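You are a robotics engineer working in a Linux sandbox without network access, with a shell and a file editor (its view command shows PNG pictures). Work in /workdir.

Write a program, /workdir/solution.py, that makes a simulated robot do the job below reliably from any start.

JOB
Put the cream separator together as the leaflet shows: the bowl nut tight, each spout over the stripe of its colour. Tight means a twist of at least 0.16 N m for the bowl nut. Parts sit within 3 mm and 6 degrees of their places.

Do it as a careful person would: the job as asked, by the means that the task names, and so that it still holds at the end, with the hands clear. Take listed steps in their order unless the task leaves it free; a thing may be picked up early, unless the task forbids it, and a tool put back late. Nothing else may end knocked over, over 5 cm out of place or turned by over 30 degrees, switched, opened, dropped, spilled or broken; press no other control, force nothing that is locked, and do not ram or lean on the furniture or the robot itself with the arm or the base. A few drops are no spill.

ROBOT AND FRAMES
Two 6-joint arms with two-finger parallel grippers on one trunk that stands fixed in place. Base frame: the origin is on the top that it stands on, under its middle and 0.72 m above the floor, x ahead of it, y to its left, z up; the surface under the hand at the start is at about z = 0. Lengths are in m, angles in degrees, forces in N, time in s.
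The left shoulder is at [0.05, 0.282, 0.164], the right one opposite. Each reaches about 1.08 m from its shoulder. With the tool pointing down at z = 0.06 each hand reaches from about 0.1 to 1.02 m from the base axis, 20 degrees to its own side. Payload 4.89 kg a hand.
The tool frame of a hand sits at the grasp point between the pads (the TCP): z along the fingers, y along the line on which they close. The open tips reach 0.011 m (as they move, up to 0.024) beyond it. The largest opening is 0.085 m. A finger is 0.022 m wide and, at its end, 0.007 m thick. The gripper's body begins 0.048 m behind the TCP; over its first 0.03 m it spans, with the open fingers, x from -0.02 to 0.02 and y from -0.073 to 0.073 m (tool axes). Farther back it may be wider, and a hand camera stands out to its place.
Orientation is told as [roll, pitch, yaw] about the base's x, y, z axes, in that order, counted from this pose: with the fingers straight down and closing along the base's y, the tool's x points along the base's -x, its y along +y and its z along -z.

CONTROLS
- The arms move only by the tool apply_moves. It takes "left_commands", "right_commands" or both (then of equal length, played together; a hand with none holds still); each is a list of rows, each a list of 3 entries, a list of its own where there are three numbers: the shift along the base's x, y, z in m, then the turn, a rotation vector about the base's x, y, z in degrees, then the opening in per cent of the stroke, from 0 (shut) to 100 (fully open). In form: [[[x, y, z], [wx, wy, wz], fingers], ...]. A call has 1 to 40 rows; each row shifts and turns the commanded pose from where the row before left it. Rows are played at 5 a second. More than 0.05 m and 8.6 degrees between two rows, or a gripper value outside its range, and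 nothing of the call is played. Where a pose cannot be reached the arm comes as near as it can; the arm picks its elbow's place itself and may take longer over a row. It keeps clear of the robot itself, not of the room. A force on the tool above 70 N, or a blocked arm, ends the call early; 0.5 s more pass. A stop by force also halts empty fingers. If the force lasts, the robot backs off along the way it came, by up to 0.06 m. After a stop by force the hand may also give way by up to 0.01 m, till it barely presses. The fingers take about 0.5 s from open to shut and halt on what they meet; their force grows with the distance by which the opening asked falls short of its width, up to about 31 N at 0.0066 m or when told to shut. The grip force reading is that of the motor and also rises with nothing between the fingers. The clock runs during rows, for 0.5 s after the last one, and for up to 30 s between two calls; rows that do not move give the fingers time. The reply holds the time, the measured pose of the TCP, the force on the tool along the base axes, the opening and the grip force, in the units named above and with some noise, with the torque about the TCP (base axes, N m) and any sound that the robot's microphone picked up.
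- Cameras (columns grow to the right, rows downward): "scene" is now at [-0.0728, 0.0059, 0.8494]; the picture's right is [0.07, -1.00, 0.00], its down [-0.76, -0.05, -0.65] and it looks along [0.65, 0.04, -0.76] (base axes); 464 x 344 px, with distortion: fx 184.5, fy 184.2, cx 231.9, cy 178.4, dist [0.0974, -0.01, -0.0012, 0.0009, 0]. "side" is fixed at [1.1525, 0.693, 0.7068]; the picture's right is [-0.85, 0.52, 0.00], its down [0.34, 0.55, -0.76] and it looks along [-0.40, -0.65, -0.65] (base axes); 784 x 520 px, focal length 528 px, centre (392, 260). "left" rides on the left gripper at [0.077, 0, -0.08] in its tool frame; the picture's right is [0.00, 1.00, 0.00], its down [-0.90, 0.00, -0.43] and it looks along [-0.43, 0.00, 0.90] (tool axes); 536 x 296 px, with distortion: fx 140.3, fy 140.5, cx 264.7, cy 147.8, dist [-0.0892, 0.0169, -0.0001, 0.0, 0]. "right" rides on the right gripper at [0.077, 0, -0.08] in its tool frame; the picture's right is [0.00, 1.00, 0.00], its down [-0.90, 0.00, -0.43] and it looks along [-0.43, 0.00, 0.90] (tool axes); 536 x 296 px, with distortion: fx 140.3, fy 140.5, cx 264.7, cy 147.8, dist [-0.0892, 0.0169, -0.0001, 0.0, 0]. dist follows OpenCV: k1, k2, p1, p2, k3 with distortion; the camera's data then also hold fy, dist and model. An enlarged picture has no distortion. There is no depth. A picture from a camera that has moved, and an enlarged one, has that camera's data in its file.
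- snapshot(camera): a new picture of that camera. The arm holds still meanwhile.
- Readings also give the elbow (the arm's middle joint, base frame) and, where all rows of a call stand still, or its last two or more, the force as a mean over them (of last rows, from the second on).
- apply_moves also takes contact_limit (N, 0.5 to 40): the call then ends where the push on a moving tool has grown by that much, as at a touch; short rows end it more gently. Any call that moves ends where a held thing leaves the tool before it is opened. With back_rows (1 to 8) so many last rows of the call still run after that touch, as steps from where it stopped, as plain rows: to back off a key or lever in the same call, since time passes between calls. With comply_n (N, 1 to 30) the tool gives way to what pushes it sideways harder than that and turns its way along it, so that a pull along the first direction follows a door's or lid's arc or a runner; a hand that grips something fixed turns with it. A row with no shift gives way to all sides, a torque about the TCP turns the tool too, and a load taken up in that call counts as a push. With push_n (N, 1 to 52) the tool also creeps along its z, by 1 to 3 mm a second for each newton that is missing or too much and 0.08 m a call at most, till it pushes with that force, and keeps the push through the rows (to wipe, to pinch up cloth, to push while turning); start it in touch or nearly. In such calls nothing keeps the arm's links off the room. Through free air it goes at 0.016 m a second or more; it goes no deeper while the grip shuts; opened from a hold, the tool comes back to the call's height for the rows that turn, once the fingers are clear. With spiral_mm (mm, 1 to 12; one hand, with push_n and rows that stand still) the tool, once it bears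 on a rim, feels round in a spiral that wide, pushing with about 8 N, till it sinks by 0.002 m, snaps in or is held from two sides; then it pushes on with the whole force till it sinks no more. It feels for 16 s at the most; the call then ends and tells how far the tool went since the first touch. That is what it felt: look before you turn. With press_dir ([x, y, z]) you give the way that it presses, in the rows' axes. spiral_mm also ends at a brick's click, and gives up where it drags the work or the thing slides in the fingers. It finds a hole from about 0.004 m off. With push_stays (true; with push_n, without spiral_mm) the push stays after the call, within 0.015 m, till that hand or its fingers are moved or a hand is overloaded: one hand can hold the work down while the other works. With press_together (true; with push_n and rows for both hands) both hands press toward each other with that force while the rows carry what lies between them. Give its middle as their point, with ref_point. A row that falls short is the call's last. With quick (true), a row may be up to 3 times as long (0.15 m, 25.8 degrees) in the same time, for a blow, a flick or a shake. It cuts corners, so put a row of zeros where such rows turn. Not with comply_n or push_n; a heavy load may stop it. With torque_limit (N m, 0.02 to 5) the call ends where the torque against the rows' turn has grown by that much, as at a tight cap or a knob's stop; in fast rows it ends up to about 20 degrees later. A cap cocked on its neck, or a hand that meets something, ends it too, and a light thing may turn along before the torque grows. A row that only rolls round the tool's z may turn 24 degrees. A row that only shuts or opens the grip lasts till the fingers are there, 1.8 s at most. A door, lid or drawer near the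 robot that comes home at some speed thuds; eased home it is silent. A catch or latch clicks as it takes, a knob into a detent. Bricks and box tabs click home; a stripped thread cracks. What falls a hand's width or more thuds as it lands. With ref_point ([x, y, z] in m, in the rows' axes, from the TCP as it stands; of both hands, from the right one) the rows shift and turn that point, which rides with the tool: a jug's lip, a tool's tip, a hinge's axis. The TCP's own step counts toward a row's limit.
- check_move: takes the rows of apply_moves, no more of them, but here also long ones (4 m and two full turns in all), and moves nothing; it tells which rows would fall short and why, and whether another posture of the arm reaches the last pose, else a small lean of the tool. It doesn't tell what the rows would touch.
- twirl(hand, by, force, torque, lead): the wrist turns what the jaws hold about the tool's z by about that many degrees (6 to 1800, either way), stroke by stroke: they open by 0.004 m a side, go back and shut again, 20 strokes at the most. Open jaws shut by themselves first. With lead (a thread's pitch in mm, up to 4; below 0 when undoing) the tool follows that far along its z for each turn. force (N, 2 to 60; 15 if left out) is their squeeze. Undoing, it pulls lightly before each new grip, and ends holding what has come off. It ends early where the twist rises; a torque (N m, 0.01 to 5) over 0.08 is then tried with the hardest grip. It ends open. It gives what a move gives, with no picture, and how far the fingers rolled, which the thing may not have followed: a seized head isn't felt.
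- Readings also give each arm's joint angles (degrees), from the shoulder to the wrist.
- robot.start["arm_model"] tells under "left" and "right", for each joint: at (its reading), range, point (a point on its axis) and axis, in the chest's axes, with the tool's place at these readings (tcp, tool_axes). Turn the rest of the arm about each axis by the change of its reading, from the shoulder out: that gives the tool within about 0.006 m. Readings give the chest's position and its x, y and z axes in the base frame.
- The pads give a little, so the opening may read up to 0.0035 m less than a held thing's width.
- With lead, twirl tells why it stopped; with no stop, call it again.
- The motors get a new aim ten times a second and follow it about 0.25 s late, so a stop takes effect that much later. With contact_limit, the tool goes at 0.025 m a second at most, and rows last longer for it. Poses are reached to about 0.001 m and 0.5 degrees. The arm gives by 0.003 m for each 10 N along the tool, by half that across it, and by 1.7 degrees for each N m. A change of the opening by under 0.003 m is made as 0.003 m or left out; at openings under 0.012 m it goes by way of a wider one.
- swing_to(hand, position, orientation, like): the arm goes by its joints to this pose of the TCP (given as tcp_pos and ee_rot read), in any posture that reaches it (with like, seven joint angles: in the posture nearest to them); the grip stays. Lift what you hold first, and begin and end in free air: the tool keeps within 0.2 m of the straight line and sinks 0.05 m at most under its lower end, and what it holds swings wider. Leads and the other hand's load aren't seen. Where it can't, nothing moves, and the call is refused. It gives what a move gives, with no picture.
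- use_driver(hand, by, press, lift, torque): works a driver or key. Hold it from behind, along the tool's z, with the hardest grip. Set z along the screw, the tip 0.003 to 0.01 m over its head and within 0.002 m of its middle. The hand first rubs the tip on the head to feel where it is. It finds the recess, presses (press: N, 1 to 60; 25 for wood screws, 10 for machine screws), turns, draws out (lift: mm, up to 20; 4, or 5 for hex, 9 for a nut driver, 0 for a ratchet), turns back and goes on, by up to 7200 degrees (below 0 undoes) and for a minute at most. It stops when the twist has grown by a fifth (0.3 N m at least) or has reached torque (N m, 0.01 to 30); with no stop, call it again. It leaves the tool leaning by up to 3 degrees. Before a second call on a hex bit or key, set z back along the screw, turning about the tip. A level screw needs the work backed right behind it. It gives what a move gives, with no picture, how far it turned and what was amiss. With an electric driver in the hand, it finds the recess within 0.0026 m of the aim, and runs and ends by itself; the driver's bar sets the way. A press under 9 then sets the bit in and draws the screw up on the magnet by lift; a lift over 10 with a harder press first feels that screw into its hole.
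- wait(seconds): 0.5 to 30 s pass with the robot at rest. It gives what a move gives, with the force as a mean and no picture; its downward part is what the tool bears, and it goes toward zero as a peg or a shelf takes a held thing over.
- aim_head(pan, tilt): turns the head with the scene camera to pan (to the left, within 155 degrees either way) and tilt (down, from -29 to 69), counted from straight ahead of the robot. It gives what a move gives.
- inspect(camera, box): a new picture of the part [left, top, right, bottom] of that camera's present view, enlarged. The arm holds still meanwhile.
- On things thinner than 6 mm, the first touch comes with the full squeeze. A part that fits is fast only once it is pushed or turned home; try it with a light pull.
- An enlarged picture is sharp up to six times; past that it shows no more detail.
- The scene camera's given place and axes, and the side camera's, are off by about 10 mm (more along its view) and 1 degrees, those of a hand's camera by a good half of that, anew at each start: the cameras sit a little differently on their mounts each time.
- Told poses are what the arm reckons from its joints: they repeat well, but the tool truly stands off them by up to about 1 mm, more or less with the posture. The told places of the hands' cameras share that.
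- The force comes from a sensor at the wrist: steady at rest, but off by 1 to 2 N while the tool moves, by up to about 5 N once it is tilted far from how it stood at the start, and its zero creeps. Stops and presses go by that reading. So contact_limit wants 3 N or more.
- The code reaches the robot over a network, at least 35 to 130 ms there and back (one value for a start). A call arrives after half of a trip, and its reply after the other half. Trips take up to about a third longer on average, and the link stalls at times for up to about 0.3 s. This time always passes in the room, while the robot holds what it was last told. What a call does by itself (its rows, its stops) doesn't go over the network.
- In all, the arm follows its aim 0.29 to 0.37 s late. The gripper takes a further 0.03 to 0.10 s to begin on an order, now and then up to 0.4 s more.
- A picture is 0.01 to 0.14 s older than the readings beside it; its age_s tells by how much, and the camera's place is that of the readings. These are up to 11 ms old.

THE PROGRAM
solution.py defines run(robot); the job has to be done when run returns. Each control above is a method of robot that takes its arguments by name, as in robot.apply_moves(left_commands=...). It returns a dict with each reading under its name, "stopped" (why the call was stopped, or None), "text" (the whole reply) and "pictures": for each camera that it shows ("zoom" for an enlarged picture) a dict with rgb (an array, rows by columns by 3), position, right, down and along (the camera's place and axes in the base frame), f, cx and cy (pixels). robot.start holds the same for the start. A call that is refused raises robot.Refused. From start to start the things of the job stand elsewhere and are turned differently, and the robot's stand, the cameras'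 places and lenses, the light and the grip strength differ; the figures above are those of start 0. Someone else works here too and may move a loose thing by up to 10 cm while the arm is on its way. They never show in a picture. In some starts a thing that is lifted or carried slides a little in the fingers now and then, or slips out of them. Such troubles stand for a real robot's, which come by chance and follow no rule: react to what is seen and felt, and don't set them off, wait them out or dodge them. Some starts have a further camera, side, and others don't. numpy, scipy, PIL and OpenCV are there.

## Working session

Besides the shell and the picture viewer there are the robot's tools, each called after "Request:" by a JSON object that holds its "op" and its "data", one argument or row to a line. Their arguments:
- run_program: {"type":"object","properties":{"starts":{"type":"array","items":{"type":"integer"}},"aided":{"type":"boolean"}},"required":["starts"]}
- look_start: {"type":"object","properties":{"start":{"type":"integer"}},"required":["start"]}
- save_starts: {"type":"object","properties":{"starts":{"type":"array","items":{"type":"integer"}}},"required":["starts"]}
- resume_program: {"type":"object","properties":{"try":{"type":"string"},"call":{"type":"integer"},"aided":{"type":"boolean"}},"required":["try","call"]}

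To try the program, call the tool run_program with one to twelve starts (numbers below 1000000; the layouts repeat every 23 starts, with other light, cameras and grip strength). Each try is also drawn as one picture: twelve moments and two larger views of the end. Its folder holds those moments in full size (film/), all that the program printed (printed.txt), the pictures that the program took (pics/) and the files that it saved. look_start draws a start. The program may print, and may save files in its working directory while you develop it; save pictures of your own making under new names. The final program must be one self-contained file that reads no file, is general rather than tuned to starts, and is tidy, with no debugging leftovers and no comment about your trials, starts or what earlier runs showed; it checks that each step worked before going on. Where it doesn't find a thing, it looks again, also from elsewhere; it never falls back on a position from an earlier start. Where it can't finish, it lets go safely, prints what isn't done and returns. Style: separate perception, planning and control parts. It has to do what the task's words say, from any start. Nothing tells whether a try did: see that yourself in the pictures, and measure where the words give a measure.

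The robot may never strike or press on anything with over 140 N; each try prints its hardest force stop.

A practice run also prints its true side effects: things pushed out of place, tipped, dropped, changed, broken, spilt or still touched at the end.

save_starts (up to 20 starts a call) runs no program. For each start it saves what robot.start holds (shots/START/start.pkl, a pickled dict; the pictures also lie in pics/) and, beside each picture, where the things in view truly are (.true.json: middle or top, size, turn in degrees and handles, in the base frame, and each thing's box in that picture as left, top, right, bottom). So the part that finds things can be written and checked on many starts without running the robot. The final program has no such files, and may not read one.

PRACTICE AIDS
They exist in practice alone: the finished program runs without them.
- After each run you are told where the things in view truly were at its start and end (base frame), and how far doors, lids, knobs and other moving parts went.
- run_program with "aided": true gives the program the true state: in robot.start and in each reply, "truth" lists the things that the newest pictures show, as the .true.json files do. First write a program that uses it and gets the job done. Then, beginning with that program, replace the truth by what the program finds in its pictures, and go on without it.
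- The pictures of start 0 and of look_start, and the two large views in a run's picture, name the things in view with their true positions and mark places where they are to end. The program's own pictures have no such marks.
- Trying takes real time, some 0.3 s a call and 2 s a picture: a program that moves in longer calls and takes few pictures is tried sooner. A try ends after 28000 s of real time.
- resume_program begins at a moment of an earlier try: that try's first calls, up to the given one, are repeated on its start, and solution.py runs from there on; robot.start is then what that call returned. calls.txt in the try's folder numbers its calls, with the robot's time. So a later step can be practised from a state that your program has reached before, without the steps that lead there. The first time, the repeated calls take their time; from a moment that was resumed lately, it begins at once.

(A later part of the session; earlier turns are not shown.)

```bash
cd /workdir; cat src/50_arm.py src/55_room.py src/60_plan.py
```

```text
# --------------------------------------------------------------------------- planning: the arms

SPARE_REACH = 0.008
ACROSS = 55
USUAL_POSTURE = np.array([0, -5, 0, 85, 80, 90, 0])


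class Arm:
    """The kinematics of one arm with its elbow up, measured off the robot's own model. Its berth is
    the extra room that its links are given."""

    def __init__(self, model, chest):
        point, axis = np.array(model["point"]) + chest, np.array(model["axis"])
        self.root, side = point[0], axis[1]
        centre = point[5] + axis[5] * ((point[6] - point[5]) @ axis[5])
        flat = point - np.outer((point - self.root) @ side, side)
        self.upper, self.fore = np.linalg.norm(flat[3] - flat[1]), np.linalg.norm(flat[4] - flat[3])
        self.upper_offset, self.fore_offset, self.offset = (np.array([point[1], point[3], centre]) - self.root) @ side
        self.wrist = np.linalg.norm(centre - point[5])
        self.hand = np.linalg.norm(np.array(model["tcp"]) + chest - centre)
        self.roll_range = model["range"][6][1] - 5
        self.berth = 0.0
        self.joints = list(zip(point, axis, model["at"]))
        self.tool = Pose(np.array(model["tcp"]) + chest, np.transpose(model["tool_axes"]))

    def tool_at(self, angles):
        """The tool's pose at some joint angles."""
        moved = Pose()
        for (point, axis, at), degrees in zip(self.joints, angles):
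            R = spin(axis * np.radians(degrees - at))
            moved = moved * Pose(point - R @ point, R)
        return moved * self.tool

    @staticmethod
    def unfolding(angles):
        """The joint angles on the way from an odd posture to the usual one; none if it isn't odd."""
        far = np.abs(USUAL_POSTURE - angles).max()
        return np.linspace(angles, USUAL_POSTURE, int(far / 20) + 2)[1:] if far > 50 else []

    def bearing(self, tool):
        """The heading of the arm's plane with the tool at that pose."""
        centre = tool.p - tool.axis * self.hand - self.root
        return heading(centre) - np.degrees(np.arcsin(np.clip(self.offset / np.hypot(*centre[:2]), -1, 1)))

    def posture(self, tool):
        """The links as (one end, other end, radius), the wrist's roll and the reach that is left."""
        bearing = self.bearing(tool)
        out, side = level(bearing), level(bearing + 90)
        centre = tool.p - tool.axis * self.hand
        across = np.cross(tool.axis, side)
        forward = unit(across)
        wrist = centre - forward * self.wrist
        target = wrist - side * self.offset - self.root
        span = np.linalg.norm(target)
        natural = np.linalg.norm(across) > 0.4 and span > 0.3 and -bearing * np.sign(self.root[1]) < ACROSS
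        spare = self.upper + self.fore - span if natural else -1.0
        opening = np.arccos(np.clip((self.upper ** 2 + span ** 2 - self.fore ** 2) / (2 * self.upper * span), -1, 1))
        rise = np.arctan2(target[2], target @ out) + opening
        elbow = self.root + self.upper * (out * np.cos(rise) + UP * np.sin(rise))
        inner = side * np.sign(self.offset)
        bulge = elbow - 0.025 * unit(elbow - self.root) + side * self.upper_offset
        cuff = self.root + target + side * self.fore_offset
        links = [(self.root + side * self.upper_offset, elbow + side * self.upper_offset, 0.056),
                 (bulge + inner * 0.01, bulge - inner * 0.02, 0.080),
                 (elbow + side * self.upper_offset + inner * 0.02, elbow, 0.062),
                 (elbow + side * self.fore_offset, cuff, 0.045),
                 (cuff, cuff, 0.066),
                 (self.root + target - inner * 0.02, wrist, 0.047),
                 (wrist - forward * 0.02, centre, 0.047),
                 (centre - tool.axis * 0.02, tool.p - tool.axis * 0.125, 0.047)]
        roll = np.degrees(np.arctan2(-tool.R[:, 1] @ forward, tool.R[:, 1] @ np.cross(forward, tool.axis)))
        return links, roll, spare

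    def strain(self, tool):
        """A cost for a pose that grows as the arm nears the end of its reach or of its roll."""
        _, roll, spare = self.posture(tool)
        if spare < SPARE_REACH or abs(roll) > self.roll_range - 8:
            return np.inf
        return max(0.0, 1 - spare / 0.05) * 2 + (roll / self.roll_range) ** 4

    def glide(self, a, b, shift=0.045, swing=8.0):
        """Tool poses after a up to b, turning the way round that the wrist's range allows."""
        ends = np.array([tool_angles(a.R), tool_angles(b.R)])
        for angles, tool in zip(ends, (a, b)):
            straight = self.bearing(tool) + self.posture(tool)[1]
            angles[0] = straight + wrap(angles[0] - straight)
        turning = np.linalg.norm(ends[1] - ends[0])
        count = max(1, int(np.ceil(max(np.linalg.norm(b.p - a.p) / shift, turning / swing) - 1e-9)))
        return [Pose(a.p + (b.p - a.p) * s, tool_axes(*(ends[0] + (ends[1] - ends[0]) * s)))
                for s in np.arange(1, count + 1) / count]
# --------------------------------------------------------------------------- planning: free space

CLOSE, WIDE = 0.002, 0.014
TRAVEL_FLOOR = 0.10


@lru_cache(maxsize=None)
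def gripper_points(millimetres):
    """Points on the gripper at an opening, each with the room that it needs beyond that of the pads."""
    blocks = finger_blocks(millimetres * MM) + HOUSING
    skins = [block.surface(0.005 if k < 4 else 0.009)[0] for k, block in enumerate(blocks)]
    needs = [np.full(len(skin), 0.0 if k < 4 else 0.002 if k < 11 else 0.005) for k, skin in enumerate(skins)]
    return np.vstack(skins), np.concatenate(needs)


def link_balls(links):
    """Balls, as centres and radii, that fill an arm's links."""
    chains = [np.linspace(a, b, int(np.linalg.norm(b - a) / 0.025) + 2) for a, b, _ in links]
    return np.vstack(chains), np.concatenate([np.full(len(chain), link[2]) for chain, link in zip(chains, links)])


def load_points(shape, held):
    """Some points on a shape that is held at a pose in the tool's frame."""
    return held.out(shape.skin[::len(shape.skin) // 500 + 1])


class Room:
    """What one arm has to keep clear of: solids as (shape, pose), the table top and the other arm's links.
    It travels above all that stands loose on the table, since that may have been moved."""

    def __init__(self, arm, solids, other):
        self.arm, self.solids, self.other = arm, solids, link_balls(other)

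    def _clearance(self, points, needs, enough, floor):
        least = min(enough, (points[:, 2] - needs).min() - floor)
        low, high = points.min(0) - needs.max() - enough, points.max(0) + needs.max() + enough
        for shape, pose in self.solids:
            if least < 0:
                break
            middle = pose.out(shape.middle)
            if (middle > low - shape.radius).all() and (middle < high + shape.radius).all():
                inside = pose.into(points)
                reach = (needs + least)[:, None]
                near = ((inside > shape.bounds.low - reach) & (inside < shape.bounds.high + reach)).all(1)
                if near.any():
                    least = min(least, (shape.distance(inside[near]) - needs[near]).min())
        return least

    def arm_room(self, tool, enough=CLOSE):
        """The least free space round the arm's links; -1 if the arm can't be there."""
        links, roll, spare = self.arm.posture(tool)
        if spare < SPARE_REACH or abs(roll) > self.arm.roll_range:
            return -1.0
        centres, radii = link_balls(links)
        apart = np.linalg.norm(centres[:, None] - self.other[0], axis=2) - radii[:, None] - self.other[1]
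        return self._clearance(centres, radii + self.arm.berth, enough, BOARD) if apart.min() > WIDE else -1.0

    def clearance(self, tool, width, load=None, enough=WIDE, floor=TIP_FLOOR):
        """The least free space round the gripper and the points that it carries; -1 if the arm can't be there."""
        if self.arm_room(tool) < CLOSE:
            return -1.0
        points, needs = gripper_points(round(width / MM))
        if load is not None:
            points, needs = np.vstack([points, load]), np.pad(needs, (0, len(load)))
        return self._clearance(tool.out(points), needs, enough, floor)

    def roomy(self, tool, width, load=None, margin=WIDE):
        """Whether the hand can travel through a pose."""
        return self.clearance(tool, width, load, margin, TRAVEL_FLOOR) >= margin

    def hover(self, tool, width, is_good, way=UP):
        """The nearest good pose on a free straight way off a pose, or None."""
        for far in np.arange(0.008, 0.25, 0.008):
            there = tool.shifted(way * far)
            if self.clearance(there, width, None, CLOSE) < CLOSE:
                break
            if far > 0.03 and is_good(there):
                return there
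        return None

    def above(self, tool, widths, load):
        """The lowest pose at or over a pose through which the hand can travel with its fingers at these widths."""
        poses = (tool.raised(rise) for rise in np.arange(0, 0.25, 0.008))
        return next((at for at in poses if all(self.roomy(at, width, load, WIDE - 0.002) for width in widths)), None)

    def passable(self, a, b, width, load):
        """Whether the straight way between two poses is free; its start is taken for granted."""
        path = self.arm.glide(a, b, 0.018, 8.0)
        return all(self.roomy(tool, width, load, WIDE - 0.003) for tool in path[::-4] + path)

    def route(self, a, b, width, load=None):
        """The corners of a short free way from a to b, or None."""
        nodes = [end.raised(rise) for end in (a, b) for rise in (0.04, 0.09, 0.15, 0.23)]
        halfway = self.arm.glide(a, b)
        for tool, (pull, inward), height in product((a, halfway[len(halfway) // 2], b), ((0.08, 0), (0.2, 0), (0.15, 0.12)),
                                                    (0.2, 0.3, 0.42)):
            shift = -level(self.arm.bearing(tool)) * pull - [0, inward * np.sign(self.arm.root[1]), 0]
            nodes.append(Pose([*(tool.p + shift)[:2], height], tool.R))
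        if self.passable(a, b, width, load):
            return [b]
        nodes = [b, a] + [node for node in nodes if self.roomy(node, width, load)]
        queue, came = [(0.0, 0.0, 1, 1)], {}
        while queue:
            _, cost, k, last = heapq.heappop(queue)
            if k in came or (k != last and not self.passable(nodes[last], nodes[k], width, load)):
                continue
            came[k] = last
            if k == 0:
                corners = []
                while k != 1:
                    corners, k = [nodes[k], *corners], came[k]
                return corners
            for j in set(range(len(nodes))) - set(came):
                further = cost + np.linalg.norm(nodes[j].p - nodes[k].p) + 0.05
                heapq.heappush(queue, (further + np.linalg.norm(nodes[j].p - b.p), further, j, k))
        return None

    def vantage(self, camera, target, distance, turned, pitch):
        """A free pose of the open hand from which its camera looks down on the target, and a cost for how far it
        has to lean or keep off; or None. The hand is turned so far from the arm's bearing, and pitched to look aslant."""
        bearing = self.arm.bearing(Pose(target, DOWN))
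        for further, (lean, sideways) in product((0, 0.08), [(0, 0), *product((12, 24, 36), (0, -50, 50))]):
            R = spin(level(bearing + sideways - 90) * np.radians(lean)) @ tool_axes(bearing + turned, pitch)
            tool = Pose(target - R @ (turn("y", -15) @ UP * (distance + further) + camera.p), R)
            if self.roomy(tool, STROKE):
                return tool, lean + 500 * further
        return None
# --------------------------------------------------------------------------- planning: grips and transfers

OTHER = {"left": "right", "right": "left"}
EASY, CHANCY = 0.7, 1.5
PARKS = {"left": Pose((0.45, 0.32, 0.43), DOWN), "right": Pose((0.45, -0.29, 0.43), DOWN)}
MEETING = np.array([0.6, 0.0, 0.46])


@dataclass
class Stop:
    """A pose of the tool at a part, and the pose off it where its free travel ends and begins.
    The part has some drop left from there."""
    tool: Pose
    hover: Pose
    drop: float = 0.0
    cost: float = 0.0


@dataclass
class Transfer:
    """How a hand takes a thing from a start to a goal, which is a step's seat if a step is given.
    The hold is the tool's pose in the thing's frame. The risk grows as the pick leaves less room and reach.
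    A thing that is upside down may be turned over on its way, with the help of the other hand."""
    side: str
    grip: Grip
    point: np.ndarray
    hold: Pose
    pick: Stop
    place: Stop
    start: Pose
    goal: Pose
    step: Step
    risk: float
    turns_over: bool = False


class Planner:
    """Chooses hands, grips and poses. While one hand works, the other is taken to be at its stand."""

    def __init__(self, scene, arms, stands=PARKS):
        self.scene, self.arms, self.stands = scene, arms, stands

    def beside(self, side, tool):
        """A planner for the time that one hand stays at a pose."""
        return Planner(self.scene, self.arms, {**self.stands, side: tool})

    def room(self, side, without=None, plus=()):
        other = self.stands[OTHER[side]]
        solids = self.scene.solids(without) + [*self.scene.furniture.items(), (OPEN_HAND, other), *plus]
        return Room(self.arms[side], solids, self.arms[OTHER[side]].posture(other)[0])

    def stop(self, side, thing, grip, pose, hold, drop=0.0):
        """The stop at which the hand takes or leaves a thing that is at a pose, or None. It may leave it
        up to some drop higher, where the fingers have room."""
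        bare, full = self.room(side, thing), self.room(side, thing, [(thing.kind.shape, pose)])
        for rise in np.arange(0, drop + 1e-6, 0.002):
            tool = (pose * hold).raised(rise)
            if all(bare.clearance(tool, width, None, CLOSE) >= CLOSE for width in (grip.opening, grip.width)):
                break
        else:
            return None
        load = load_points(thing.kind.shape, hold.inverse())
        hover = bare.hover(tool, grip.opening, lambda at: bare.roomy(at, grip.width, load) and full.roomy(at, grip.opening))
        tight = 2 - (bare.clearance(tool.raised(0.006), grip.opening, None, 0.01) + bare.arm_room(tool, 0.01)) / 0.01
        return hover and Stop(tool, hover, rise, 2 * tight + 20 * rise)

    @staticmethod
    def holds(kind, final, spacing):
        """Ways to hold a kind of thing as (cost, grip, pitch, its holds all round)."""
        for rank, grip in enumerate(kind.grips):
            for (order, pitch), wall in product(enumerate(grip.pitches), (1, -1) if grip.radius else (1,)):
                holds = [grip.tool(azimuth, pitch, wall) for azimuth in range(0, 360, spacing)
                         if not kind.has_tube or abs(wrap(azimuth + 90 * wall)) > 40]
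                if grip.fits or not final:
                    yield 1.5 * rank + 0.2 * order, grip, pitch, holds

    @staticmethod
    def misgiving(thing, tool, point):
        """A cost for a grip that is like those that have missed the thing."""
        return sum(2 * (gap(miss.p, tool.out(point)) < 0.015) + 2 * (np.trace(miss.R.T @ tool.R) > 2.3) for miss in thing.misses_here)

    def transfer(self, thing, start, goals, step=None):
        """The best way to take a thing from a start to one of some goals in one grip, or None."""
        return self._transfer(thing, start, goals, step, 15) or self._transfer(thing, start, goals, step, 6)

    def _pairings(self, thing, start, goals, step, spacing):
        """Ways to pick and place a thing that the arms reach, as (cost, side, grip, pitch, pick, place).
        The last two are the thing's pose with a hold. The fingers close about level."""
        def strain(side, tool, screw=0.0):
            arm = self.arms[side]
            fine = abs(tool.R[2, 1]) < 0.27 and (not screw or arm.posture(tool)[1] - screw > -arm.roll_range)
            return arm.strain(tool) if fine else np.inf

        for side, (cost, grip, pitch, holds) in product(self.arms, list(self.holds(thing.kind, step, spacing))):
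            picks = [((start, hold), start * hold) for hold in holds]
            picks = [(strain(side, tool) + self.misgiving(thing, tool, grip.point(pitch)), pick, tool) for pick, tool in picks]
            picks = [entry for entry in picks if entry[0] < np.inf]
            for goal, hold in product(goals, holds) if picks else ():
                end = goal * hold
                second, place = strain(side, end, step.screw if step else 0), (goal, hold)
                any_turn = not thing.kind.has_tube and (step or thing.kind is not stopper)
                for first, pick, tool in picks if second < np.inf else ():
                    if any_turn or pick[1] is hold:
                        turning = np.arccos(np.clip(tool.R[:, 1] @ end.R[:, 1], -1, 1))
                        yield cost + first + second + 0.15 * turning, side, grip, pitch, pick, place

    def _transfer(self, thing, start, goals, step, spacing):
        ways, stops, routes = list(self._pairings(thing, start, goals, step, spacing)), {}, 0
        queue = sorted((way[0], k, False) for k, way in enumerate(ways))
        while queue and routes < 6:
            cost, k, checked = heapq.heappop(queue)
            _, side, grip, pitch, (_, hold), (goal, leave) = ways[k]
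            for key, drop in (((side, start, hold), 0.0), ((side, goal, leave), grip.drop)):
                if key not in stops:
                    stops[key] = self.stop(side, thing, grip, *key[1:], drop)
                if not stops[key]:
                    break
            else:
                pick, place = stops[side, start, hold], stops[side, goal, leave]
                if not checked:
                    heapq.heappush(queue, (cost + pick.cost + place.cost, k, True))
                    continue
                routes += 1
                if self.room(side, thing).route(pick.hover, place.hover, grip.width, load_points(thing.kind.shape, hold.inverse())):
                    return Transfer(side, grip, grip.point(pitch), hold, pick, place, start, goal * leave * hold.inverse(),
                                    step, pick.cost + self.arms[side].strain(pick.tool))
        return None

    def free_perches(self, thing):
        """The poses of a thing on the free perches of its kind, the nearest first."""
        rests = [Pose((*perch.p[:2], thing.kind.height)) for shape, perch in self.scene.perches if shape is thing.kind.perch]
        rests = [rest for rest in rests if self.scene.is_free(Thing(thing.kind, rest), thing)]
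        return sorted(rests, key=lambda rest: gap(rest.p, self.scene.stack[0].pose.p))

    def free_rests(self, thing):
        """Poses in which a thing can be set down: on a free perch unless it is overturned, and on the board
        at a few spots with the most room round them."""
        yield from self.free_perches(thing)[:4 * (thing.pose.tilt < OVERTURNED)]
        others = self.scene.solids(thing)
        spots = np.array(self.scene.spots)
        room = np.min([shape.distance(pose.into(spots + UP * 0.012)) for shape, pose in others], axis=0)
        far = np.linalg.norm(spots - self.scene.stack[0].pose.p + [0.1, 0, 0], axis=1)
        chosen = []
        for spot in spots[np.argsort(0.2 * far - np.minimum(room, thing.kind.shape.radius + 0.02))]:
            if len(chosen) < 7 and all(gap(spot, other) > 0.08 for other in chosen):
                chosen.append(spot)
        for spot, direction in product(chosen, (180, 90, 270, 0) if thing.kind.has_tube or thing.kind is stopper else (0,)):
            pose = Pose(spot, turn("z", direction))
            if thing.kind is stopper:
                pose = self.scene.settled(spot, direction)
            points = pose.out(thing.kind.shape.skin)
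            if min(shape.distance(at.into(points)).min() for shape, at in others) > 0.008:
                yield pose

    def fitting(self, thing, step, start=None):
        """The way to take a thing to its seat in one grip when its step's turn has come, or None."""
        then = self.scene.ahead(step)
        return Planner(then, self.arms).transfer(thing, start or thing.pose, [then.seat(step)], step)

    def resting(self, thing, start, rest):
        """The way to take a thing from a start to a pose of rest, or None. An overturned one may be left leaning,
        to tip into that."""
        leans = thing.kind.leans if start.tilt > OVERTURNED else ()
        goals = [thing.kind.body.lying(rest.p, direction, lean) for lean, direction in product(leans, range(0, 360, 30))]
        return self.transfer(thing, start, [rest, *goals])

    def risk_from(self, thing, step, rest):
        """The risk of taking a thing on from a pose of rest: to its seat, or else by way of a perch."""
        way = self.fitting(thing, step, rest)
        perched = not way and thing.kind is disc and rest.p[2] < disc.height and self.transfer(thing, rest, self.free_perches(thing))
        return way.risk if way else perched.risk + 2 * CHANCY if perched else np.inf

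    def relay(self, thing, step, risk=np.inf):
        """The way to move a thing to a place from which it can be fitted with less than some risk, or None."""
        best = None
        for rest in self.free_rests(thing):
            then = self.risk_from(thing, step, rest)
            first = then < risk and self.resting(thing, thing.pose, rest)
            if first:
                best, risk = first, then
            if risk < EASY:
                break
        return best

    def shifting(self, thing, step):
        """The way to take an overturned thing as it lies to a place where it can be righted, or None."""
        if thing.pose.tilt < OVERTURNED or not thing.kind.leans:
            return None
        tilt = min(thing.kind.falls, key=lambda tilt: abs(tilt - thing.pose.tilt))
        for rest in (rest for rest in self.free_rests(thing) if self.fitting(thing, step, rest)):
            for direction in (180, 270, 90):
                there = thing.kind.body.lying(rest.p, direction, tilt)
                way = self.resting(thing, there, rest) and self.transfer(thing, thing.pose, [there])
                if way:
                    return way
        return None

    def advancing(self, thing, step):
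        """The way to take a thing to its seat, or else to a better place; or None. One that the fingers have
        missed again and again is rather moved first."""
        if thing.kind.perch is PEG and thing.pose.tilt > 90:
            way = self.transfer(thing, thing.pose, [Pose(MEETING, DOWN)])
            return way and replace(way, step=step, turns_over=True)
        awkward = len(thing.misses_here) > 1 and self.relay(thing, step)
        return awkward or self.fitting(thing, step) or self.relay(thing, step) or self.shifting(thing, step)

    def cradle(self, side):
        """The pose in which a hand takes a cone from the side at the meeting point, with half a turn of its wrist to spare."""
        R = tool_axes(self.arms[side].bearing(Pose(MEETING, DOWN)), 90) @ turn("z", -22)
        return Pose(MEETING - R @ SIDE_GRIP.point(90), R)

    def offering(self, side, held, upright):
        """The pose in which a hand has a cone lie in the other hand's cradle, given the cone's pose in the tool's frame."""
        cradle = self.cradle(OTHER[side])
        axis = cradle.R[:, 0] * (-1 if upright else 1)
        turns = [Rotation.align_vectors([axis, way * cradle.axis], [held.axis, (0, 1, 0)])[0].as_matrix() for way in (1, -1)]
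        return min((Pose(MEETING - R @ held.out(UP * SIDE_GRIP.height), R) for R in turns), key=self.arms[side].strain)

    def clearing(self, thing, step):
        """A neighbour that keeps the hands from a thing and the way to move it aside, or None."""
        near = [other for other in self.scene.neighbours(thing, 0.16) if other.kind.grips]
        for other in sorted(near, key=lambda other: (other.kind.perch is not None, gap(other.middle, thing.middle))):
            scene = self.scene.without(other)
            then, moved = Planner(scene, self.arms), Thing(other.kind, other.pose)
            if then.fitting(thing, step):
                scene.loose.append(moved)
                own = next(later for later in STEPS[STEPS.index(step):] if later.kind is other.kind)
                for moved.pose in self.free_rests(other):
                    way = then.fitting(thing, step) and then.fitting(moved, own) and self.resting(other, other.pose, moved.pose)
                    if way:
                        return other, way
        return None

    def placing(self, thing, way, hover, goals):
        """The way on for a thing that is held at a hover, to the first of some goals that it can get to; or None."""
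        room, load = self.room(way.side, thing), load_points(thing.kind.shape, way.hold.inverse())
        for goal, turned in product(goals, (0, 45, -45, 90, -90, 135, -135, 180)):
            goal = goal if thing.kind.has_tube else goal * Pose(R=turn("z", turned))
            place = self.stop(way.side, thing, way.grip, goal, way.hold, way.grip.drop)
            if place and room.route(hover, place.hover, way.grip.width, load):
                return replace(way, place=place, goal=goal)
        return None

    def refuge(self, thing, way, hover):
        """The way to set down a thing that is held at a hover: where it was taken from if that is on the board,
        or else elsewhere."""
        origin = [way.start] * bool(way.start.p[2] < 0.04 and self.scene.ground(way.start.out(thing.kind.body.skin)).all())
        return self.placing(thing, replace(way, step=None), hover, [*origin, *self.free_rests(thing)])

    def tightening(self, nut_thing, hood_thing):
        """The hand that holds the hood, its stop there and the other hand's stop at the nut; or None."""
        options = []
        for side, arm in self.arms.items():
            nut_hold = nut.grips[0].tool(self.arms[OTHER[side]].bearing(Pose(nut_thing.pose.p, DOWN)), 0)
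            lowest = (Pose(nut_thing.pose.p) * nut_hold).raised(-NUT_RUN)
            room = self.beside(OTHER[side], lowest).room(side, None, [(TURNING_HAND, lowest)])
            for azimuth, pitch in product(range(0, 360, 6), HOOD_HOLD.pitches):
                tool = Pose(hood_thing.pose.p) * HOOD_HOLD.tool(azimuth, pitch)
                if arm.strain(tool) < np.inf and room.clearance(tool, STROKE, None, CLOSE) >= CLOSE:
                    options.append((arm.strain(tool) - 100 * room.arm_room(tool, 0.02), side, tool, nut_hold))
        for _, side, tool, nut_hold in sorted(options, key=lambda option: option[0]):
            room, then = self.room(side), self.beside(side, tool)
            ways = (unit(UP - tool.axis * slant) for slant in (0, 0.7))
            hover = next(filter(None, (room.hover(tool, STROKE, lambda at: room.roomy(at, STROKE), way) for way in ways)), None)
            turner = hover and then.stop(OTHER[side], nut_thing, nut.grips[0], Pose(nut_thing.pose.p), nut_hold)
            if turner and room.route(PARKS[side], hover, STROKE) and then.room(OTHER[side]).route(
                    PARKS[OTHER[side]], turner.hover, nut.grips[0].opening):
                return side, Stop(tool, hover), turner
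        return None
```

```bash
cd /workdir; cat src/70_hand.py src/75_crew.py
```

```text
# --------------------------------------------------------------------------- control: one hand

TOUCH = 4.0


class Trouble(Exception):
    """Something went otherwise than planned."""


class Hand:
    """An arm with its gripper and camera. While it holds a thing, held is that thing's pose in the tool's frame.
    Its haven is where its last free travel ended."""

    def __init__(self, robot, side, readings):
        self.robot, self.side, self.readings = robot, side, readings
        self.arm = Arm(readings["arm_model"][side], np.array(readings["chest position"]))
        self.lens = readings["pictures"][side]
        self.told_camera = self.pose.inverse() * View(self.lens).told
        self.mount, self.opening, self.haven = Pose(), STROKE, self.pose
        self.thing = self.held = self.way = None

    def reading(self, name):
        return np.array(self.readings[f"{self.side}_{name}"])

    @property
    def pose(self):
        turned = Rotation.from_euler("xyz", self.reading("ee_rot"), degrees=True).as_matrix()
        return Pose(self.reading("tcp_pos"), turned @ DOWN)

    @property
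    def width(self):
        return float(self.reading("gripper_width"))

    @property
    def load(self):
        return load_points(self.thing.kind.shape, self.held) if self.thing else None

    def call(self, control, **arguments):
        try:
            reply = getattr(self.robot, control)(**arguments)
        except self.robot.Refused as refusal:
            raise Trouble(f"the robot refused {control}: {refusal}") from refusal
        self.readings.update(reply)
        if self.thing:
            self.thing.pose = self.pose * self.held
        return reply

    def send(self, poses, **limits):
        rows = [[(b.p - a.p).tolist(), Rotation.from_matrix(b.R @ a.R.T).as_rotvec(degrees=True).tolist(),
                 100 * self.opening / STROKE] for a, b in zip(poses, poses[1:])]
        return self.call("apply_moves", **{f"{self.side}_commands": rows}, **limits)

    @property
    def leans(self):
        return any("leant" in line and self.side in line for line in self.readings["text"].splitlines())

    def shy_back(self, poses):
        """Goes back along the poses that the hand came by, and gives the arm a wider berth from now on."""
        reached = int(np.argmin([self.pose.apart(pose) for pose in poses]))
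        self.send([self.pose, *self.path(poses[reached::-1], 0.05, 0)[:40]])
        self.arm.berth += 0.005

    def play(self, path, **limits):
        """Moves through the poses of a path, one to a row. Returns whether a limit ended it."""
        poses = [self.pose, *path]
        for first in range(0, len(path), 40):
            leant, stretch = self.leans, poses[first:first + 41]
            reply = self.send(stretch, **limits)
            if self.thing and not self.grips(self.way.grip, 0.005):
                self.thing.lost, self.thing = True, None
                raise Trouble("it slipped out of the fingers")
            if self.leans and not leant:
                self.shy_back(stretch)
                raise Trouble(f"the {self.side} arm brushed against something")
            if reply["stopped"] and limits and "asked" in reply["stopped"]:
                return True
            if reply["stopped"] or "out of reach" in reply["text"]:
                raise Trouble(f"the {self.side} arm stopped short: {reply['stopped'] or 'out of reach'}")
        return False

    def path(self, goals, step, pause):
        """The poses along straight lines from goal to goal, with some rows at rest at each corner."""
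        path = [self.pose]
        for goal in goals:
            path += path[-1:] * pause * (len(path) > 1) + self.arm.glide(path[-1], goal, step)
        return path[1:] + path[-1:]

    def go(self, *goals, step=0.045):
        self.play(self.path(goals, step, 2))

    def feel(self, *goals):
        """Moves slowly, and returns whether it touched something on its way."""
        return self.play(self.path(goals, 0.005, 1), contact_limit=TOUCH)

    def rise(self, height):
        self.go(self.pose.raised(height), step=0.02)

    def unfold(self):
        """Swings an arm that is in an odd posture into the usual one."""
        for angles in self.arm.unfolding(self.reading("joint angles")):
            tool = self.arm.tool_at(angles)
            orientation = Rotation.from_matrix(tool.R @ DOWN).as_euler("xyz", degrees=True)
            with suppress(Trouble):
                self.call("swing_to", hand=self.side, position=tool.p.tolist(), orientation=orientation.tolist(), like=angles.tolist())
        if len(self.arm.unfolding(self.reading("joint angles"))):
            raise Trouble(f"the {self.side} arm cannot leave its posture")

    def roll(self, degrees, lead=0.0, step=20, axis=UP, **limits):
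        """Turns about an axis, going along it by a lead for each turn. Returns whether a limit ended it."""
        start, count = self.pose, int(abs(degrees) / step - 1e-6) + 1
        path = [Pose(start.p + axis * lead * turned / 360, spin(axis * np.radians(turned)) @ start.R)
                for turned in np.linspace(0, degrees, count + 1)[1:]]
        return self.play(path, **limits)

    def back_off(self, distance):
        self.go(self.pose.shifted(-self.pose.axis * distance), step=0.02)

    def fingers(self, opening):
        if opening != self.opening:
            self.opening = opening
            self.play([self.pose])

    def grips(self, grip, tolerance=0.003):
        """Whether the fingers stand as they do on a part in that grip. Spread ones give, and tell nothing."""
        return grip.spreads or max(0.0015, grip.width - tolerance - 0.001) < self.width < grip.width + tolerance

    @property
    def twist(self):
        """The torque with which the tool is turned back about the upright."""
        return float(self.reading("moment")[2])

    def pictures(self, *groups):
        """An enlarged picture of each group of points that is in the camera's view."""
        views = []
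        for points in groups:
            q = (self.pose * self.told_camera * self.mount).into(points)
            flat, (k1, k2) = q[:, :2] / np.maximum(q[:, 2:], 0.02), self.lens.get("dist", (0, 0))[:2]
            square = np.minimum((flat ** 2).sum(1, keepdims=True), 5)
            uv = flat * (1 + k1 * square + k2 * square ** 2) * self.lens["f"] + [self.lens["cx"], self.lens["cy"]]
            size = np.shape(self.lens["rgb"])[1::-1]
            low, high = np.clip(uv.min(0) - 5, 0, size), np.clip(uv.max(0) + 6, 0, size)
            if (high - low).min() >= 10 and q[:, 2].max() > 0.02:
                reply = self.call("inspect", camera=self.side, box=[int(x) for x in (*low, *high)])
                views.append(View(reply["pictures"]["zoom"], self.mount, self.pose, self.width))
        return views
# --------------------------------------------------------------------------- control: travelling and looking

SHOULDER_LOOKOUTS = (Pose((0.34, -0.15, 0.38), tool_axes(-100, 12)), Pose((0.36, -0.2, 0.36), tool_axes(-60, 0)))
LEAFLET_LOOKOUTS = (Pose((0.62, -0.28, 0.38), tool_axes(165, 15)), Pose((0.68, -0.22, 0.36), tool_axes(150, 20)))
BY_SHOULDER = Block((0.14, -0.42, 0.1), (0.30, -0.1, 0.16))
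BY_LEAFLET = Block((0.35, -0.75, 0), (0.7, 0.1, 0.28))
TABLE = Block((0.46, -0.68, 0), (1.04, 0.55, 0.05))
STRIPS = (("right", -0.30, -0.44), ("right", -0.12, -0.12), ("left", 0.06, 0.06), ("left", 0.33, 0.33))
TILES = ((0.64, 0.34, 5, (0.62, 0.80)), (0.84, 0.30, 20, (0.90,)))
CALIBRATION = ((0, 0.27), (-120, 0.17), (0, 0.16), (120, 0.17), (160, 0.25))


def square(spot, reach):
    """The region on the table within some reach of a spot."""
    return Block((spot[0] - reach, spot[1] - reach, 0), (spot[0] + reach, spot[1] + reach, 0.05))


class Crew:
    """The two hands on their ways through free space."""

    def __init__(self, robot, scene):
        readings = dict(robot.start)
        self.hands = {side: Hand(robot, side, readings) for side in OTHER}
        self.planner = Planner(scene, {side: hand.arm for side, hand in self.hands.items()})

    def travel(self, hand, goal, opening=None):
        """Takes a hand to a pose, or as low over it as there is room. Returns whether there was a way."""
        other = self.hands[OTHER[hand.side]]
        room, load = self.planner.beside(other.side, other.pose).room(hand.side, hand.thing), hand.load
        width = opening or hand.width
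        end = room.above(goal, {width}, load)
        for origin in (hand.pose, hand.haven) if gap(hand.pose.p, hand.haven.p) < 0.05 else (hand.pose,):
            start = room.above(origin, {hand.width, width}, load)
            corners = start and end and room.route(start, end, width, load)
            if corners:
                if hand.pose.apart(start) > 0.001:
                    hand.go(start, step=0.02)
                hand.fingers(opening or hand.opening)
                hand.go(*corners)
                hand.haven = end
                return True
        return False

    def is_parked(self, side):
        return np.linalg.norm(self.hands[side].pose.p - PARKS[side].p) < 0.005

    def park(self, side):
        return self.is_parked(side) or self.travel(self.hands[side], PARKS[side])

    def bring(self, side, goal, opening=STROKE):
        """Parks the other hand and takes this one to a pose. Returns whether there was a way."""
        return self.park(OTHER[side]) and self.travel(self.hands[side], goal, opening)


class Scout:
    """Takes the pictures that keep the scene up to date."""

    def __init__(self, crew, scene):
        self.crew, self.scene = crew, scene

    def views_from(self, side, lookout, *groups):
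        return self.crew.hands[side].pictures(*groups) if self.crew.bring(side, lookout) else []

    def views_of(self, points, target, distance, turned, sides=OTHER, pitch=0):
        """A picture of some points, by the hand that looks down best on a target; none if neither gets there."""
        offers = []
        for side in sides:
            vantage = self.crew.planner.room(side).vantage(self.crew.hands[side].told_camera, target, distance, turned, pitch)
            if vantage:
                offers.append((vantage[1] + 15 * self.crew.is_parked(side), side, vantage[0]))
        views = (self.views_from(side, tool, points) for _, side, tool in sorted(offers))
        return next(filter(None, views), [])

    def views_round(self, region, distance, turns):
        """Pictures of a region (a block) from several sides."""
        target = (region.low + region.high) / 2
        return [view for turned in turns for view in self.views_of(region.corners, target, distance, turned)]

    def survey(self, offset=0.0):
        """Pictures of the whole table, for each hand."""
        views = {side: [] for side in OTHER}
        for (side, y, strip), (x, z, pitch, tiles) in product(STRIPS, TILES):
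            groups = [Block((tile - 0.11, strip - 0.19, 0), (tile + 0.11, strip + 0.19, 0.05)).corners for tile in tiles]
            views[side] += self.views_from(side, Pose((x, y + offset, z), tool_axes(0, pitch)), *groups)
        return views

    def find_furniture(self):
        """Finds what stands in the right arm's way, and returns the pictures of the dasher and of the leaflet."""
        dasher_views, leaflet_views = [], []
        for lookout in SHOULDER_LOOKOUTS:
            dasher_views += self.views_from("right", lookout, BY_SHOULDER.corners)
            if self.scene.mark_dasher(dasher_views, BY_SHOULDER):
                break
        for lookout in LEAFLET_LOOKOUTS:
            leaflet_views += self.views_from("right", lookout, BY_LEAFLET.corners)
            if self.scene.mark_leaflet(leaflet_views):
                return dasher_views, leaflet_views
        raise Trouble("the leaflet does not stand in sight, and may lie on the parts")

    def calibrate(self, hand):
        """Finds how a hand's camera sits, from pictures of the stand; returns those."""
        stand, views = self.scene.stack[0], []
        points = drum(stand.pose.p - UP * 0.005, 0.085, 0.09)
        for turned, distance in CALIBRATION:
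            views += self.views_of(points, stand.pose.p + UP * 0.07, distance, turned, [hand.side])
        if len(views) < 3:
            raise Trouble(f"the {hand.side} hand cannot look at the stand from all sides")
        hand.mount, stand.pose = calibrate(views, BASE, stand.pose, hand.mount)
        return views

    def take_stock(self):
        """Finds the furniture, the stand with its stripes, and the parts."""
        scene, hands = self.scene, self.crew.hands
        for hand in hands.values():
            hand.unfold()
            hand.rise(0.39 - hand.pose.p[2])
        dasher_views, leaflet_views = self.find_furniture()
        views = {side: [] for side in OTHER}
        for offset in (0.0, 0.05):
            views = {side: views[side] + more for side, more in self.survey(offset).items()}
            if scene.mark_stand(views["left"] + views["right"], TABLE):
                break
        else:
            raise Trouble("the stand is not in sight")
        close = self.calibrate(hands["left"]) + self.calibrate(hands["right"])
        for side, group in (*views.items(), ("right", dasher_views + leaflet_views)):
            for view in group:
                view.mount(hands[side].mount)
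        scene.mark_dasher(dasher_views, BY_SHOULDER)
        scene.mark_leaflet(leaflet_views)
        views = views["left"] + views["right"]
        scene.add_waiting(views, ON_BOARD, TABLE)
        scene.mark_board(views)
        for kind in filter(scene.lacks, (*ON_BOARD, stopper)):
            self.discover(kind, views, Block(scene.board.p + PLANK.low - [0.09, 0, 0], scene.board.p + PLANK.high))
        scene.stripes = find_stripes(close, scene.stack[0].pose, scene.solids())
        for turned in (60, -60, 150):
            if not scene.stripes:
                close += self.views_of(scene.stack[0].points, scene.stack[0].middle, 0.2, turned)
                scene.stripes = find_stripes(close, scene.stack[0].pose, scene.solids())
        if not scene.stripes:
            raise Trouble("the stripes on the stand cannot be made out")

    def single_out(self, thing, views, region):
        """Whether a close look at one of its likeliest places in a region shows a lost thing."""
        for guess in self.scene.strays(views, thing, region)[:3]:
            middle = guess.pose.out(thing.kind.body.middle)
            close = self.views_round(square(middle, thing.kind.shape.radius + 0.012), 0.19, (0, 120))
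            for found in self.scene.strays(close + views, thing, square(middle, 0.02))[:1]:
                if found.support > 1.2 * SEEN and found.count > 3 * ENOUGH_EDGE:
                    thing.pose, thing.lost = found.pose, False
                    return True
        return False

    def discover(self, kind, views, region):
        """Looks in a region for a thing that has not been seen yet."""
        thing = Thing(kind, self.scene.board, lost=True)
        if self.single_out(thing, views, region):
            self.scene.add(thing)

    def find(self, thing):
        """Looks for a lost thing: round its last place from several sides, then all over the table."""
        near = square(thing.middle, 0.14)
        if gap(thing.middle, self.scene.stack[0].middle) > 0.06:
            thing.pose = thing.pose.raised(BOARD - thing.points[:, 2].min())
        views = self.views_round(near, 0.28, (0, 120, -120))
        if len(thing.misses_here) > 1 or not self.single_out(thing, views, near):
            self.single_out(thing, sum(self.survey().values(), views), TABLE)
        for other in self.scene.neighbours(thing, 0.12):
            other.lost = self.scene.confirm(views, other) is False

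    def is_seated(self, thing, step, hand=None):
        """Whether pictures show a thing on its seat; it then counts to the stack. A hand that has just set it
        there looks first."""
        seat = self.scene.seat(step)
        points = seat.out(thing.kind.shape.skin)
        points = np.vstack([points, points + UP * 0.01])
        views = hand.pictures(points) if hand else []
        if views and self.scene.take_seat(views, thing, step):
            return True
        for turned in (90, -90, 0):
            thing.pose, thing.lost = seat, True
            views += self.views_of(points, seat.out(thing.kind.shape.middle), 0.22, turned, pitch=25)
            if len(views) > 1 and self.scene.take_seat(views, thing, step):
                return True
        return False

    def recover(self, step):
        """Looks for the things that are lost or were never seen. Returns whether the step's part has fallen
        onto its seat; one of several alike is looked for on the table first."""
        if self.scene.lacks(step.kind):
            self.discover(step.kind, sum(self.survey(0.05).values(), []), TABLE)
        sought = []
        while thing := next((thing for thing in self.scene.loose if thing.lost and thing not in sought), None):
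            sought.append(thing)
            by_seat = thing.kind is step.kind and gap(thing.pose.p, self.scene.seat(step).p) < 0.04
            if by_seat and thing.kind.count > 1:
                self.find(thing)
            if by_seat and thing.lost and self.is_seated(thing, step):
                return True
            if thing.lost:
                self.find(thing)
        return False

    def check(self, hand, thing):
        """Sets a thing's place right by a close picture; it must still be there."""
        if self.scene.confirm(hand.pictures(thing.points), thing) is False:
            thing.lost = True
            raise Trouble(f"the {thing.kind.name} is not where it was")

    def check_round(self, hand, thing):
        """Makes sure, from where a hand is, that the things round a thing have not been moved."""
        views = hand.pictures(drum(thing.middle * [1, 1, 0], 0.18, 0.05))
        for other in self.scene.neighbours(thing, 0.19):
            place = other.pose
            if self.scene.confirm(views, other) is False and self.scene.confirm(hand.pictures(other.points), other) is False:
                other.lost = True
                raise Trouble(f"the {other.kind.name} has been moved")
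            if other.pose.apart(place) < 0.004:
                other.pose = place
```

```bash
cd /workdir; cat src/80_fitter.py src/90_job.py
```

```text
# --------------------------------------------------------------------------- control: fitting the parts

NUDGES = [np.zeros(3)] + [level(degrees) * far for far, first in ((0.0012, 0), (0.0024, 30))
                          for degrees in np.array([0, 180, 120, 300, 240, 60]) + first]
OVER_MOUTH = 0.006
SPRING = 0.0013
SNUG, TIGHT, WELL_TIGHT = 0.07, 0.2, 0.31


class Fitter:
    """Picks parts up, sets them in their places and tightens the nut."""

    def __init__(self, crew, scout, scene):
        self.crew, self.scout, self.scene, self.planner = crew, scout, scene, crew.planner
        self.snug = False

    def bring(self, side, goal, opening):
        if not self.crew.bring(side, goal, opening):
            raise Trouble(f"the {side} hand has no free way")
        return self.crew.hands[side]

    @staticmethod
    def lower(hand, tool):
        """Brings a hand over a pose and down to it; returns whether it touched something."""
        over = Pose((*tool.p[:2], max(tool.p[2], hand.pose.p[2])), tool.R)
        return hand.feel(over, tool) if hand.pose.apart(over) > 0.001 else hand.feel(tool)

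    @staticmethod
    def shut(hand, grip):
        hand.fingers(grip.squeeze)
        if not hand.grips(grip):
            width = hand.width
            hand.fingers(grip.opening)
            raise Trouble(f"the fingers shut to {width / MM:.0f} mm, not to {grip.width / MM:.0f} mm")

    def grasp(self, hand, tool, grip):
        """Lowers the open hand to a pose and shuts it on what should be there."""
        if hand.pose.apart(tool) > 0.0008 and self.lower(hand, tool) and hand.pose.p[2] > tool.p[2] + 0.002:
            raise Trouble("the fingers met something on their way")
        self.shut(hand, grip)

    def pick(self, thing, way):
        hand, planned = self.bring(way.side, way.pick.hover, way.grip.opening), thing.pose
        self.scout.check(hand, thing)
        self.scout.check_round(hand, thing)
        if planned.apart(thing.pose) > 0.004 and not self.planner.stop(way.side, thing, way.grip, thing.pose, way.hold):
            raise Trouble("it stands otherwise than it seemed to")
        hover, tool = hand.pose.p[2], thing.pose * way.hold
        over = tool.raised(max(0.02, thing.points[:, 2].max() - tool.out(way.point)[2] + way.grip.depth + 0.008))
        if hover > over.p[2] + 0.02:
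            if self.lower(hand, over):
                raise Trouble("the hand met something on its way")
            self.scout.check(hand, thing)
        try:
            self.grasp(hand, thing.pose * way.hold, way.grip)
        except Trouble:
            thing.misses.append(Pose(hand.pose.out(way.point), hand.pose.R))
            raise
        hand.thing, hand.held, hand.way = thing, way.hold.inverse(), way
        hand.rise(hover - hand.pose.p[2])
        return hand

    def sight_stack(self, hand, step, views=()):
        mouth = self.scene.seat(step).raised(step.mouth - step.seat).p
        views = [*views, *hand.pictures(drum(mouth - UP * 0.03, 0.03 if step.onto is foot else 0.05, 0.03))]
        self.scene.sight_stack(views, mouth, [thing.solid for thing in self.scene.loose])

    def preview(self, way):
        """Looks at the stack with the empty hand, from about where that is going to hold the part."""
        yaw, pitch, _ = tool_angles(way.place.tool.R)
        if self.crew.bring(way.side, Pose(way.place.tool.p + UP * 0.05, tool_axes(yaw, np.clip(pitch, -20, 20))), way.grip.opening):
            self.sight_stack(self.crew.hands[way.side], way.step)

    def sight_load(self, hand):
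        """Sets right by a picture how the thing sits in the fingers, and returns that picture."""
        views = hand.pictures(hand.thing.points)
        found = find_held(views, hand.thing, hand.pose, hand.width, hand.way.point, self.scene.solids(hand.thing))
        if found.support > SEEN and found.count > ENOUGH_EDGE:
            hand.held, hand.thing.pose = hand.pose.inverse() * found.pose, found.pose
        return views

    def aim(self, hand, way):
        """The tool's pose that has the held thing on its seat, and how far over that it has to let go."""
        goal, R = self.scene.seat(way.step), way.place.tool.R
        axis = (R @ hand.held.R)[:, 2]
        share = max(0.0, 1 - way.grip.slack / max(angle(axis, goal.axis), 0.001))
        R = between(axis, axis + share * (goal.axis - axis)) @ R
        if hand.thing.kind.has_tube:
            R = turn("z", wrap(goal.yaw - Pose(R=R @ hand.held.R).yaw)) @ R
        tool = Pose(goal.p - R @ hand.held.p, R)
        room = self.planner.room(hand.side, hand.thing)
        for drop in np.arange(way.place.drop, 1.5 * way.grip.drop + 1e-6, 0.002):
            if room.clearance(tool.raised(drop), way.grip.opening, None, CLOSE) > -0.002:
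                return tool, drop
        raise Trouble("it has slid too far in the fingers")

    def line_up(self, hand, way, height):
        """Brings the held thing to a height over its seat, till the pictures show it there."""
        for look in range(4):
            views = self.sight_load(hand)
            if look and not way.step.blind:
                self.sight_stack(hand, way.step, views)
            tool, drop = self.aim(hand, way)
            tool = tool.raised(max(height, drop + 0.002))
            if look and hand.pose.apart(tool) < 0.0025:
                return
            if self.lower(hand, tool):
                hand.rise(0.01)

    def carry(self, hand, way):
        if not self.crew.travel(hand, way.place.hover):
            raise Trouble("there is no free way to carry it")

    @staticmethod
    def release(hand, way, pose):
        thing, hand.thing = hand.thing, None
        if not way.place.drop:
            hand.rise(SPRING)
        hand.fingers(way.grip.opening)
        thing.pose = squared(thing.kind, pose)
        hand.rise(max(0.02, hand.haven.p[2] - hand.pose.p[2]))

    def insert(self, hand, way):
        """Carries the held thing to its seat, feels it in and lets go."""
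        self.carry(hand, way)
        height = OVER_MOUTH + way.step.mouth - way.step.seat
        for nudge in NUDGES:
            self.line_up(hand, way, height)
            tool, drop = self.aim(hand, way)
            touched = self.lower(hand, tool.shifted(nudge).raised(drop or -0.004))
            if not touched or hand.pose.p[2] < tool.p[2] + drop + 0.003:
                break
            hand.rise(tool.p[2] + height - hand.pose.p[2] + 0.001)
        else:
            raise Trouble("it does not go into its place")
        if way.step.screw:
            hand.roll(-way.step.screw, THREAD_LEAD, torque_limit=SNUG)
        self.release(hand, way, self.scene.seat(way.step))

    def set_down(self, hand, way):
        """Carries the held thing to a place of rest, sets it down by touch and looks how it lies.
        One that is left leaning tips over, and has to be found anew."""
        thing, hand.held = hand.thing, way.hold.inverse()
        self.carry(hand, way)
        self.lower(hand, way.place.tool.raised(0 if way.place.drop else -0.002))
        self.release(hand, way, way.goal)
        thing.lost = way.goal.tilt > UPRIGHT and thing.kind is not stopper
        if not thing.lost:
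            self.scout.check(hand, thing)

    def take_over(self, hand, tool, grip):
        """Has a hand go straight ahead to a pose, and shut on what the other hand holds."""
        hand.feel(tool)
        self.shut(hand, grip)

    def turn_over(self, hand, way):
        """Has the other hand take a cone that is held upside down, roll it over and give it back.
        Returns the way on to its seat."""
        thing, helper, grip = hand.thing, self.crew.hands[OTHER[hand.side]], RIM_GRIPS[0]
        cradle, hold = self.planner.cradle(helper.side), grip.tool(0, 0)
        self.sight_load(hand)
        if not (self.crew.travel(hand, self.planner.offering(hand.side, hand.held, upright=False))
                and self.crew.travel(helper, cradle.shifted(-cradle.axis * 0.12), SIDE_GRIP.opening)):
            raise Trouble("the hands have no free way to meet")
        self.sight_load(hand)
        hand.go(self.planner.offering(hand.side, hand.held, upright=False))
        try:
            self.take_over(helper, cradle, SIDE_GRIP)
            hand.thing, thing.lost = None, True
            hand.fingers(grip.opening)
            hand.back_off(0.09)
            helper.roll(180, axis=cradle.axis)
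            tool = self.planner.offering(hand.side, hold.inverse(), upright=True)
            hand.go(tool.shifted(-tool.axis * 0.09))
            self.take_over(hand, tool, grip)
            way = replace(way, grip=grip, point=grip.point(0), hold=hold, start=self.scene.seat(way.step))
            hand.thing, hand.held, hand.way, thing.lost = thing, hold.inverse(), way, False
        finally:
            helper.fingers(STROKE)
            helper.back_off(0.12)
            helper.roll(-helper.arm.posture(helper.pose)[1], axis=cradle.axis)
        way = self.crew.park(helper.side) and self.planner.placing(thing, way, hand.pose, [way.start])
        if not way:
            raise Trouble("there is no way on to its seat")
        return way

    def move(self, thing, way):
        """Takes a thing the way that is planned for it, and makes sure that it gets there."""
        if way.step and way.step.blind:
            self.preview(way)
        hand = self.pick(thing, way)
        if not way.step:
            self.set_down(hand, way)
            return
        self.insert(hand, self.turn_over(hand, way) if way.turns_over else way)
        if not self.scout.is_seated(thing, way.step, hand):
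            raise Trouble("it does not sit right")

    def let_go(self):
        """Frees both hands; what one of them carries is set down on the board."""
        for hand in self.crew.hands.values():
            if hand.thing:
                way = self.planner.refuge(hand.thing, hand.way, hand.haven)
                if not way:
                    raise Trouble("there is no place to set it down")
                self.set_down(hand, way)
            elif hand.opening < hand.width - 0.002:
                hand.fingers(min(STROKE, hand.width + 0.015))

    @staticmethod
    def wind_back(hand, end):
        """Lets go of the nut and rolls back to the end of the wrist's range."""
        hand.fingers(nut.grips[0].width + 0.009)
        hand.roll(end - hand.arm.posture(hand.pose)[1], step=23)

    @staticmethod
    def draw_tight(hand, rest):
        """Turns a snug nut on by small steps, till it is well tight or the fingers slide on it. Returns the
        torque that two readings bear out."""
        twists = [0.0, 0.0]
        while len(twists) < 26 and twists[-2] < WELL_TIGHT and sum(twist > TIGHT for twist in twists) < 5:
            hand.roll(-10, THREAD_LEAD)
            twists = sorted([*twists, hand.twist - rest])
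        return twists[-2]

    def screw(self, hand, place):
        """Turns the nut down stroke by stroke, and on till it is tight. Returns the torque that it reached."""
        end = hand.arm.roll_range - 10
        for _ in range(16):
            self.wind_back(hand, end)
            rest = hand.twist
            self.grasp(hand, Pose(place, hand.pose.R), nut.grips[0])
            twist = self.draw_tight(hand, (rest + hand.twist) / 2) if self.snug else 0.0
            if twist > TIGHT:
                return twist
            self.snug = twist > SNUG or hand.roll(-end - hand.arm.posture(hand.pose)[1], THREAD_LEAD, torque_limit=SNUG)
            place = (*place[:2], hand.pose.p[2])
        raise Trouble("the nut turns without getting tight")

    def tighten(self):
        """One hand holds the bowl by its hood while the other turns the nut tight."""
        hood_thing, nut_thing = self.scene.stack[-2:]
        plan = self.planner.tightening(nut_thing, hood_thing)
        if not plan:
            raise Trouble("there is no room to hold the bowl")
        side, hold, turning = plan
        holder = self.bring(side, hold.hover, STROKE)
        self.grasp(holder, hold.tool, HOOD_HOLD)
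        turner = self.crew.hands[OTHER[side]]
        if not self.crew.travel(turner, turning.hover, nut.grips[0].opening):
            raise Trouble("there is no free way to the nut")
        twist = self.screw(turner, turning.tool.p)
        nut_thing.pose = nut_thing.pose.raised(turner.pose.p[2] - turning.tool.p[2])
        turner.fingers(nut.grips[0].opening)
        turner.rise(0.04)
        self.crew.park(turner.side)
        holder.fingers(STROKE)
        holder.go(hold.hover, step=0.02)
        if twist < TIGHT:
            raise Trouble(f"the nut reached only {twist:.2f} N m")
# --------------------------------------------------------------------------- the job

ATTEMPTS = 9


class Job:
    """Works through the leaflet's steps, and tries anew whatever goes wrong."""

    def __init__(self, robot):
        self.scene = Scene()
        self.crew = Crew(robot, self.scene)
        self.scout = Scout(self.crew, self.scene)
        self.fitter = Fitter(self.crew, self.scout, self.scene)
        self.tight = False

    def insist(self, task, action):
        """Repeats an action till it says that the task is done."""
        for _ in range(ATTEMPTS):
            try:
                self.fitter.let_go()
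                if action():
                    return
            except Trouble as trouble:
                print(f"{task}: {trouble}")
        raise Trouble(f"{task} failed again and again")

    def fetch_ahead(self, step):
        """Moves a later part to a better place, if the growing stack is about to put it out of easy reach."""
        planner = self.crew.planner
        for later in STEPS[STEPS.index(step) + 1:] if self.tight else ():
            for thing in [thing for thing in self.scene.parts(later) if not thing.lost]:
                direct = planner.fitting(thing, later)
                risk = direct.risk if direct else np.inf
                way = risk > CHANCY and planner.relay(thing, later, risk - EASY)
                if way:
                    self.fitter.move(thing, way)

    def fit(self, step):
        """Fits a step's part, or else moves it or a neighbour so that it can be taken up for that."""
        if self.scout.recover(step):
            return True
        self.fetch_ahead(step)
        things, planner = [thing for thing in self.scene.parts(step) if not thing.lost], self.crew.planner
        if not things:
            raise Trouble("it is not in sight")
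        moves = ((thing, way) for thing in things if (way := planner.advancing(thing, step)))
        move = next(moves, None) or planner.clearing(things[0], step)
        if not move:
            things[0].lost = True
            things[0].misses.append(Pose(things[0].middle))
            raise Trouble("no hand can take it from where it is")
        self.fitter.move(*move)
        return move[1].step

    def tighten(self):
        self.fitter.tighten()
        self.tight = True
        return True

    def assemble(self):
        if not self.scene.stack:
            self.scout.take_stock()
        while len(self.scene.stack) <= len(STEPS):
            step = STEPS[len(self.scene.stack) - 1]
            if self.scene.stack[-1].kind is nut and not self.tight:
                self.insist("tightening the nut", self.tighten)
            else:
                self.insist(f"fitting the {step.kind.name}", lambda: self.fit(step))

    def withdraw(self):
        try:
            self.fitter.let_go()
            for side in OTHER:
                self.crew.park(side)
        except Trouble as trouble:
            print(f"withdrawing the hands: {trouble}")

    def report(self):
        undone = [f"the {step.kind.name} is not fitted" for step in STEPS[max(len(self.scene.stack) - 1, 0):]]
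        undone += ["the nut is not tight"] * (not self.tight)
        print(f"Not done: {'; '.join(dict.fromkeys(undone))}." if undone else "The separator is together.")


def run(robot):
    job = Job(robot)
    try:
        job.assemble()
    except Trouble as trouble:
        print(f"Giving up: {trouble}")
    job.withdraw()
    job.report()
```

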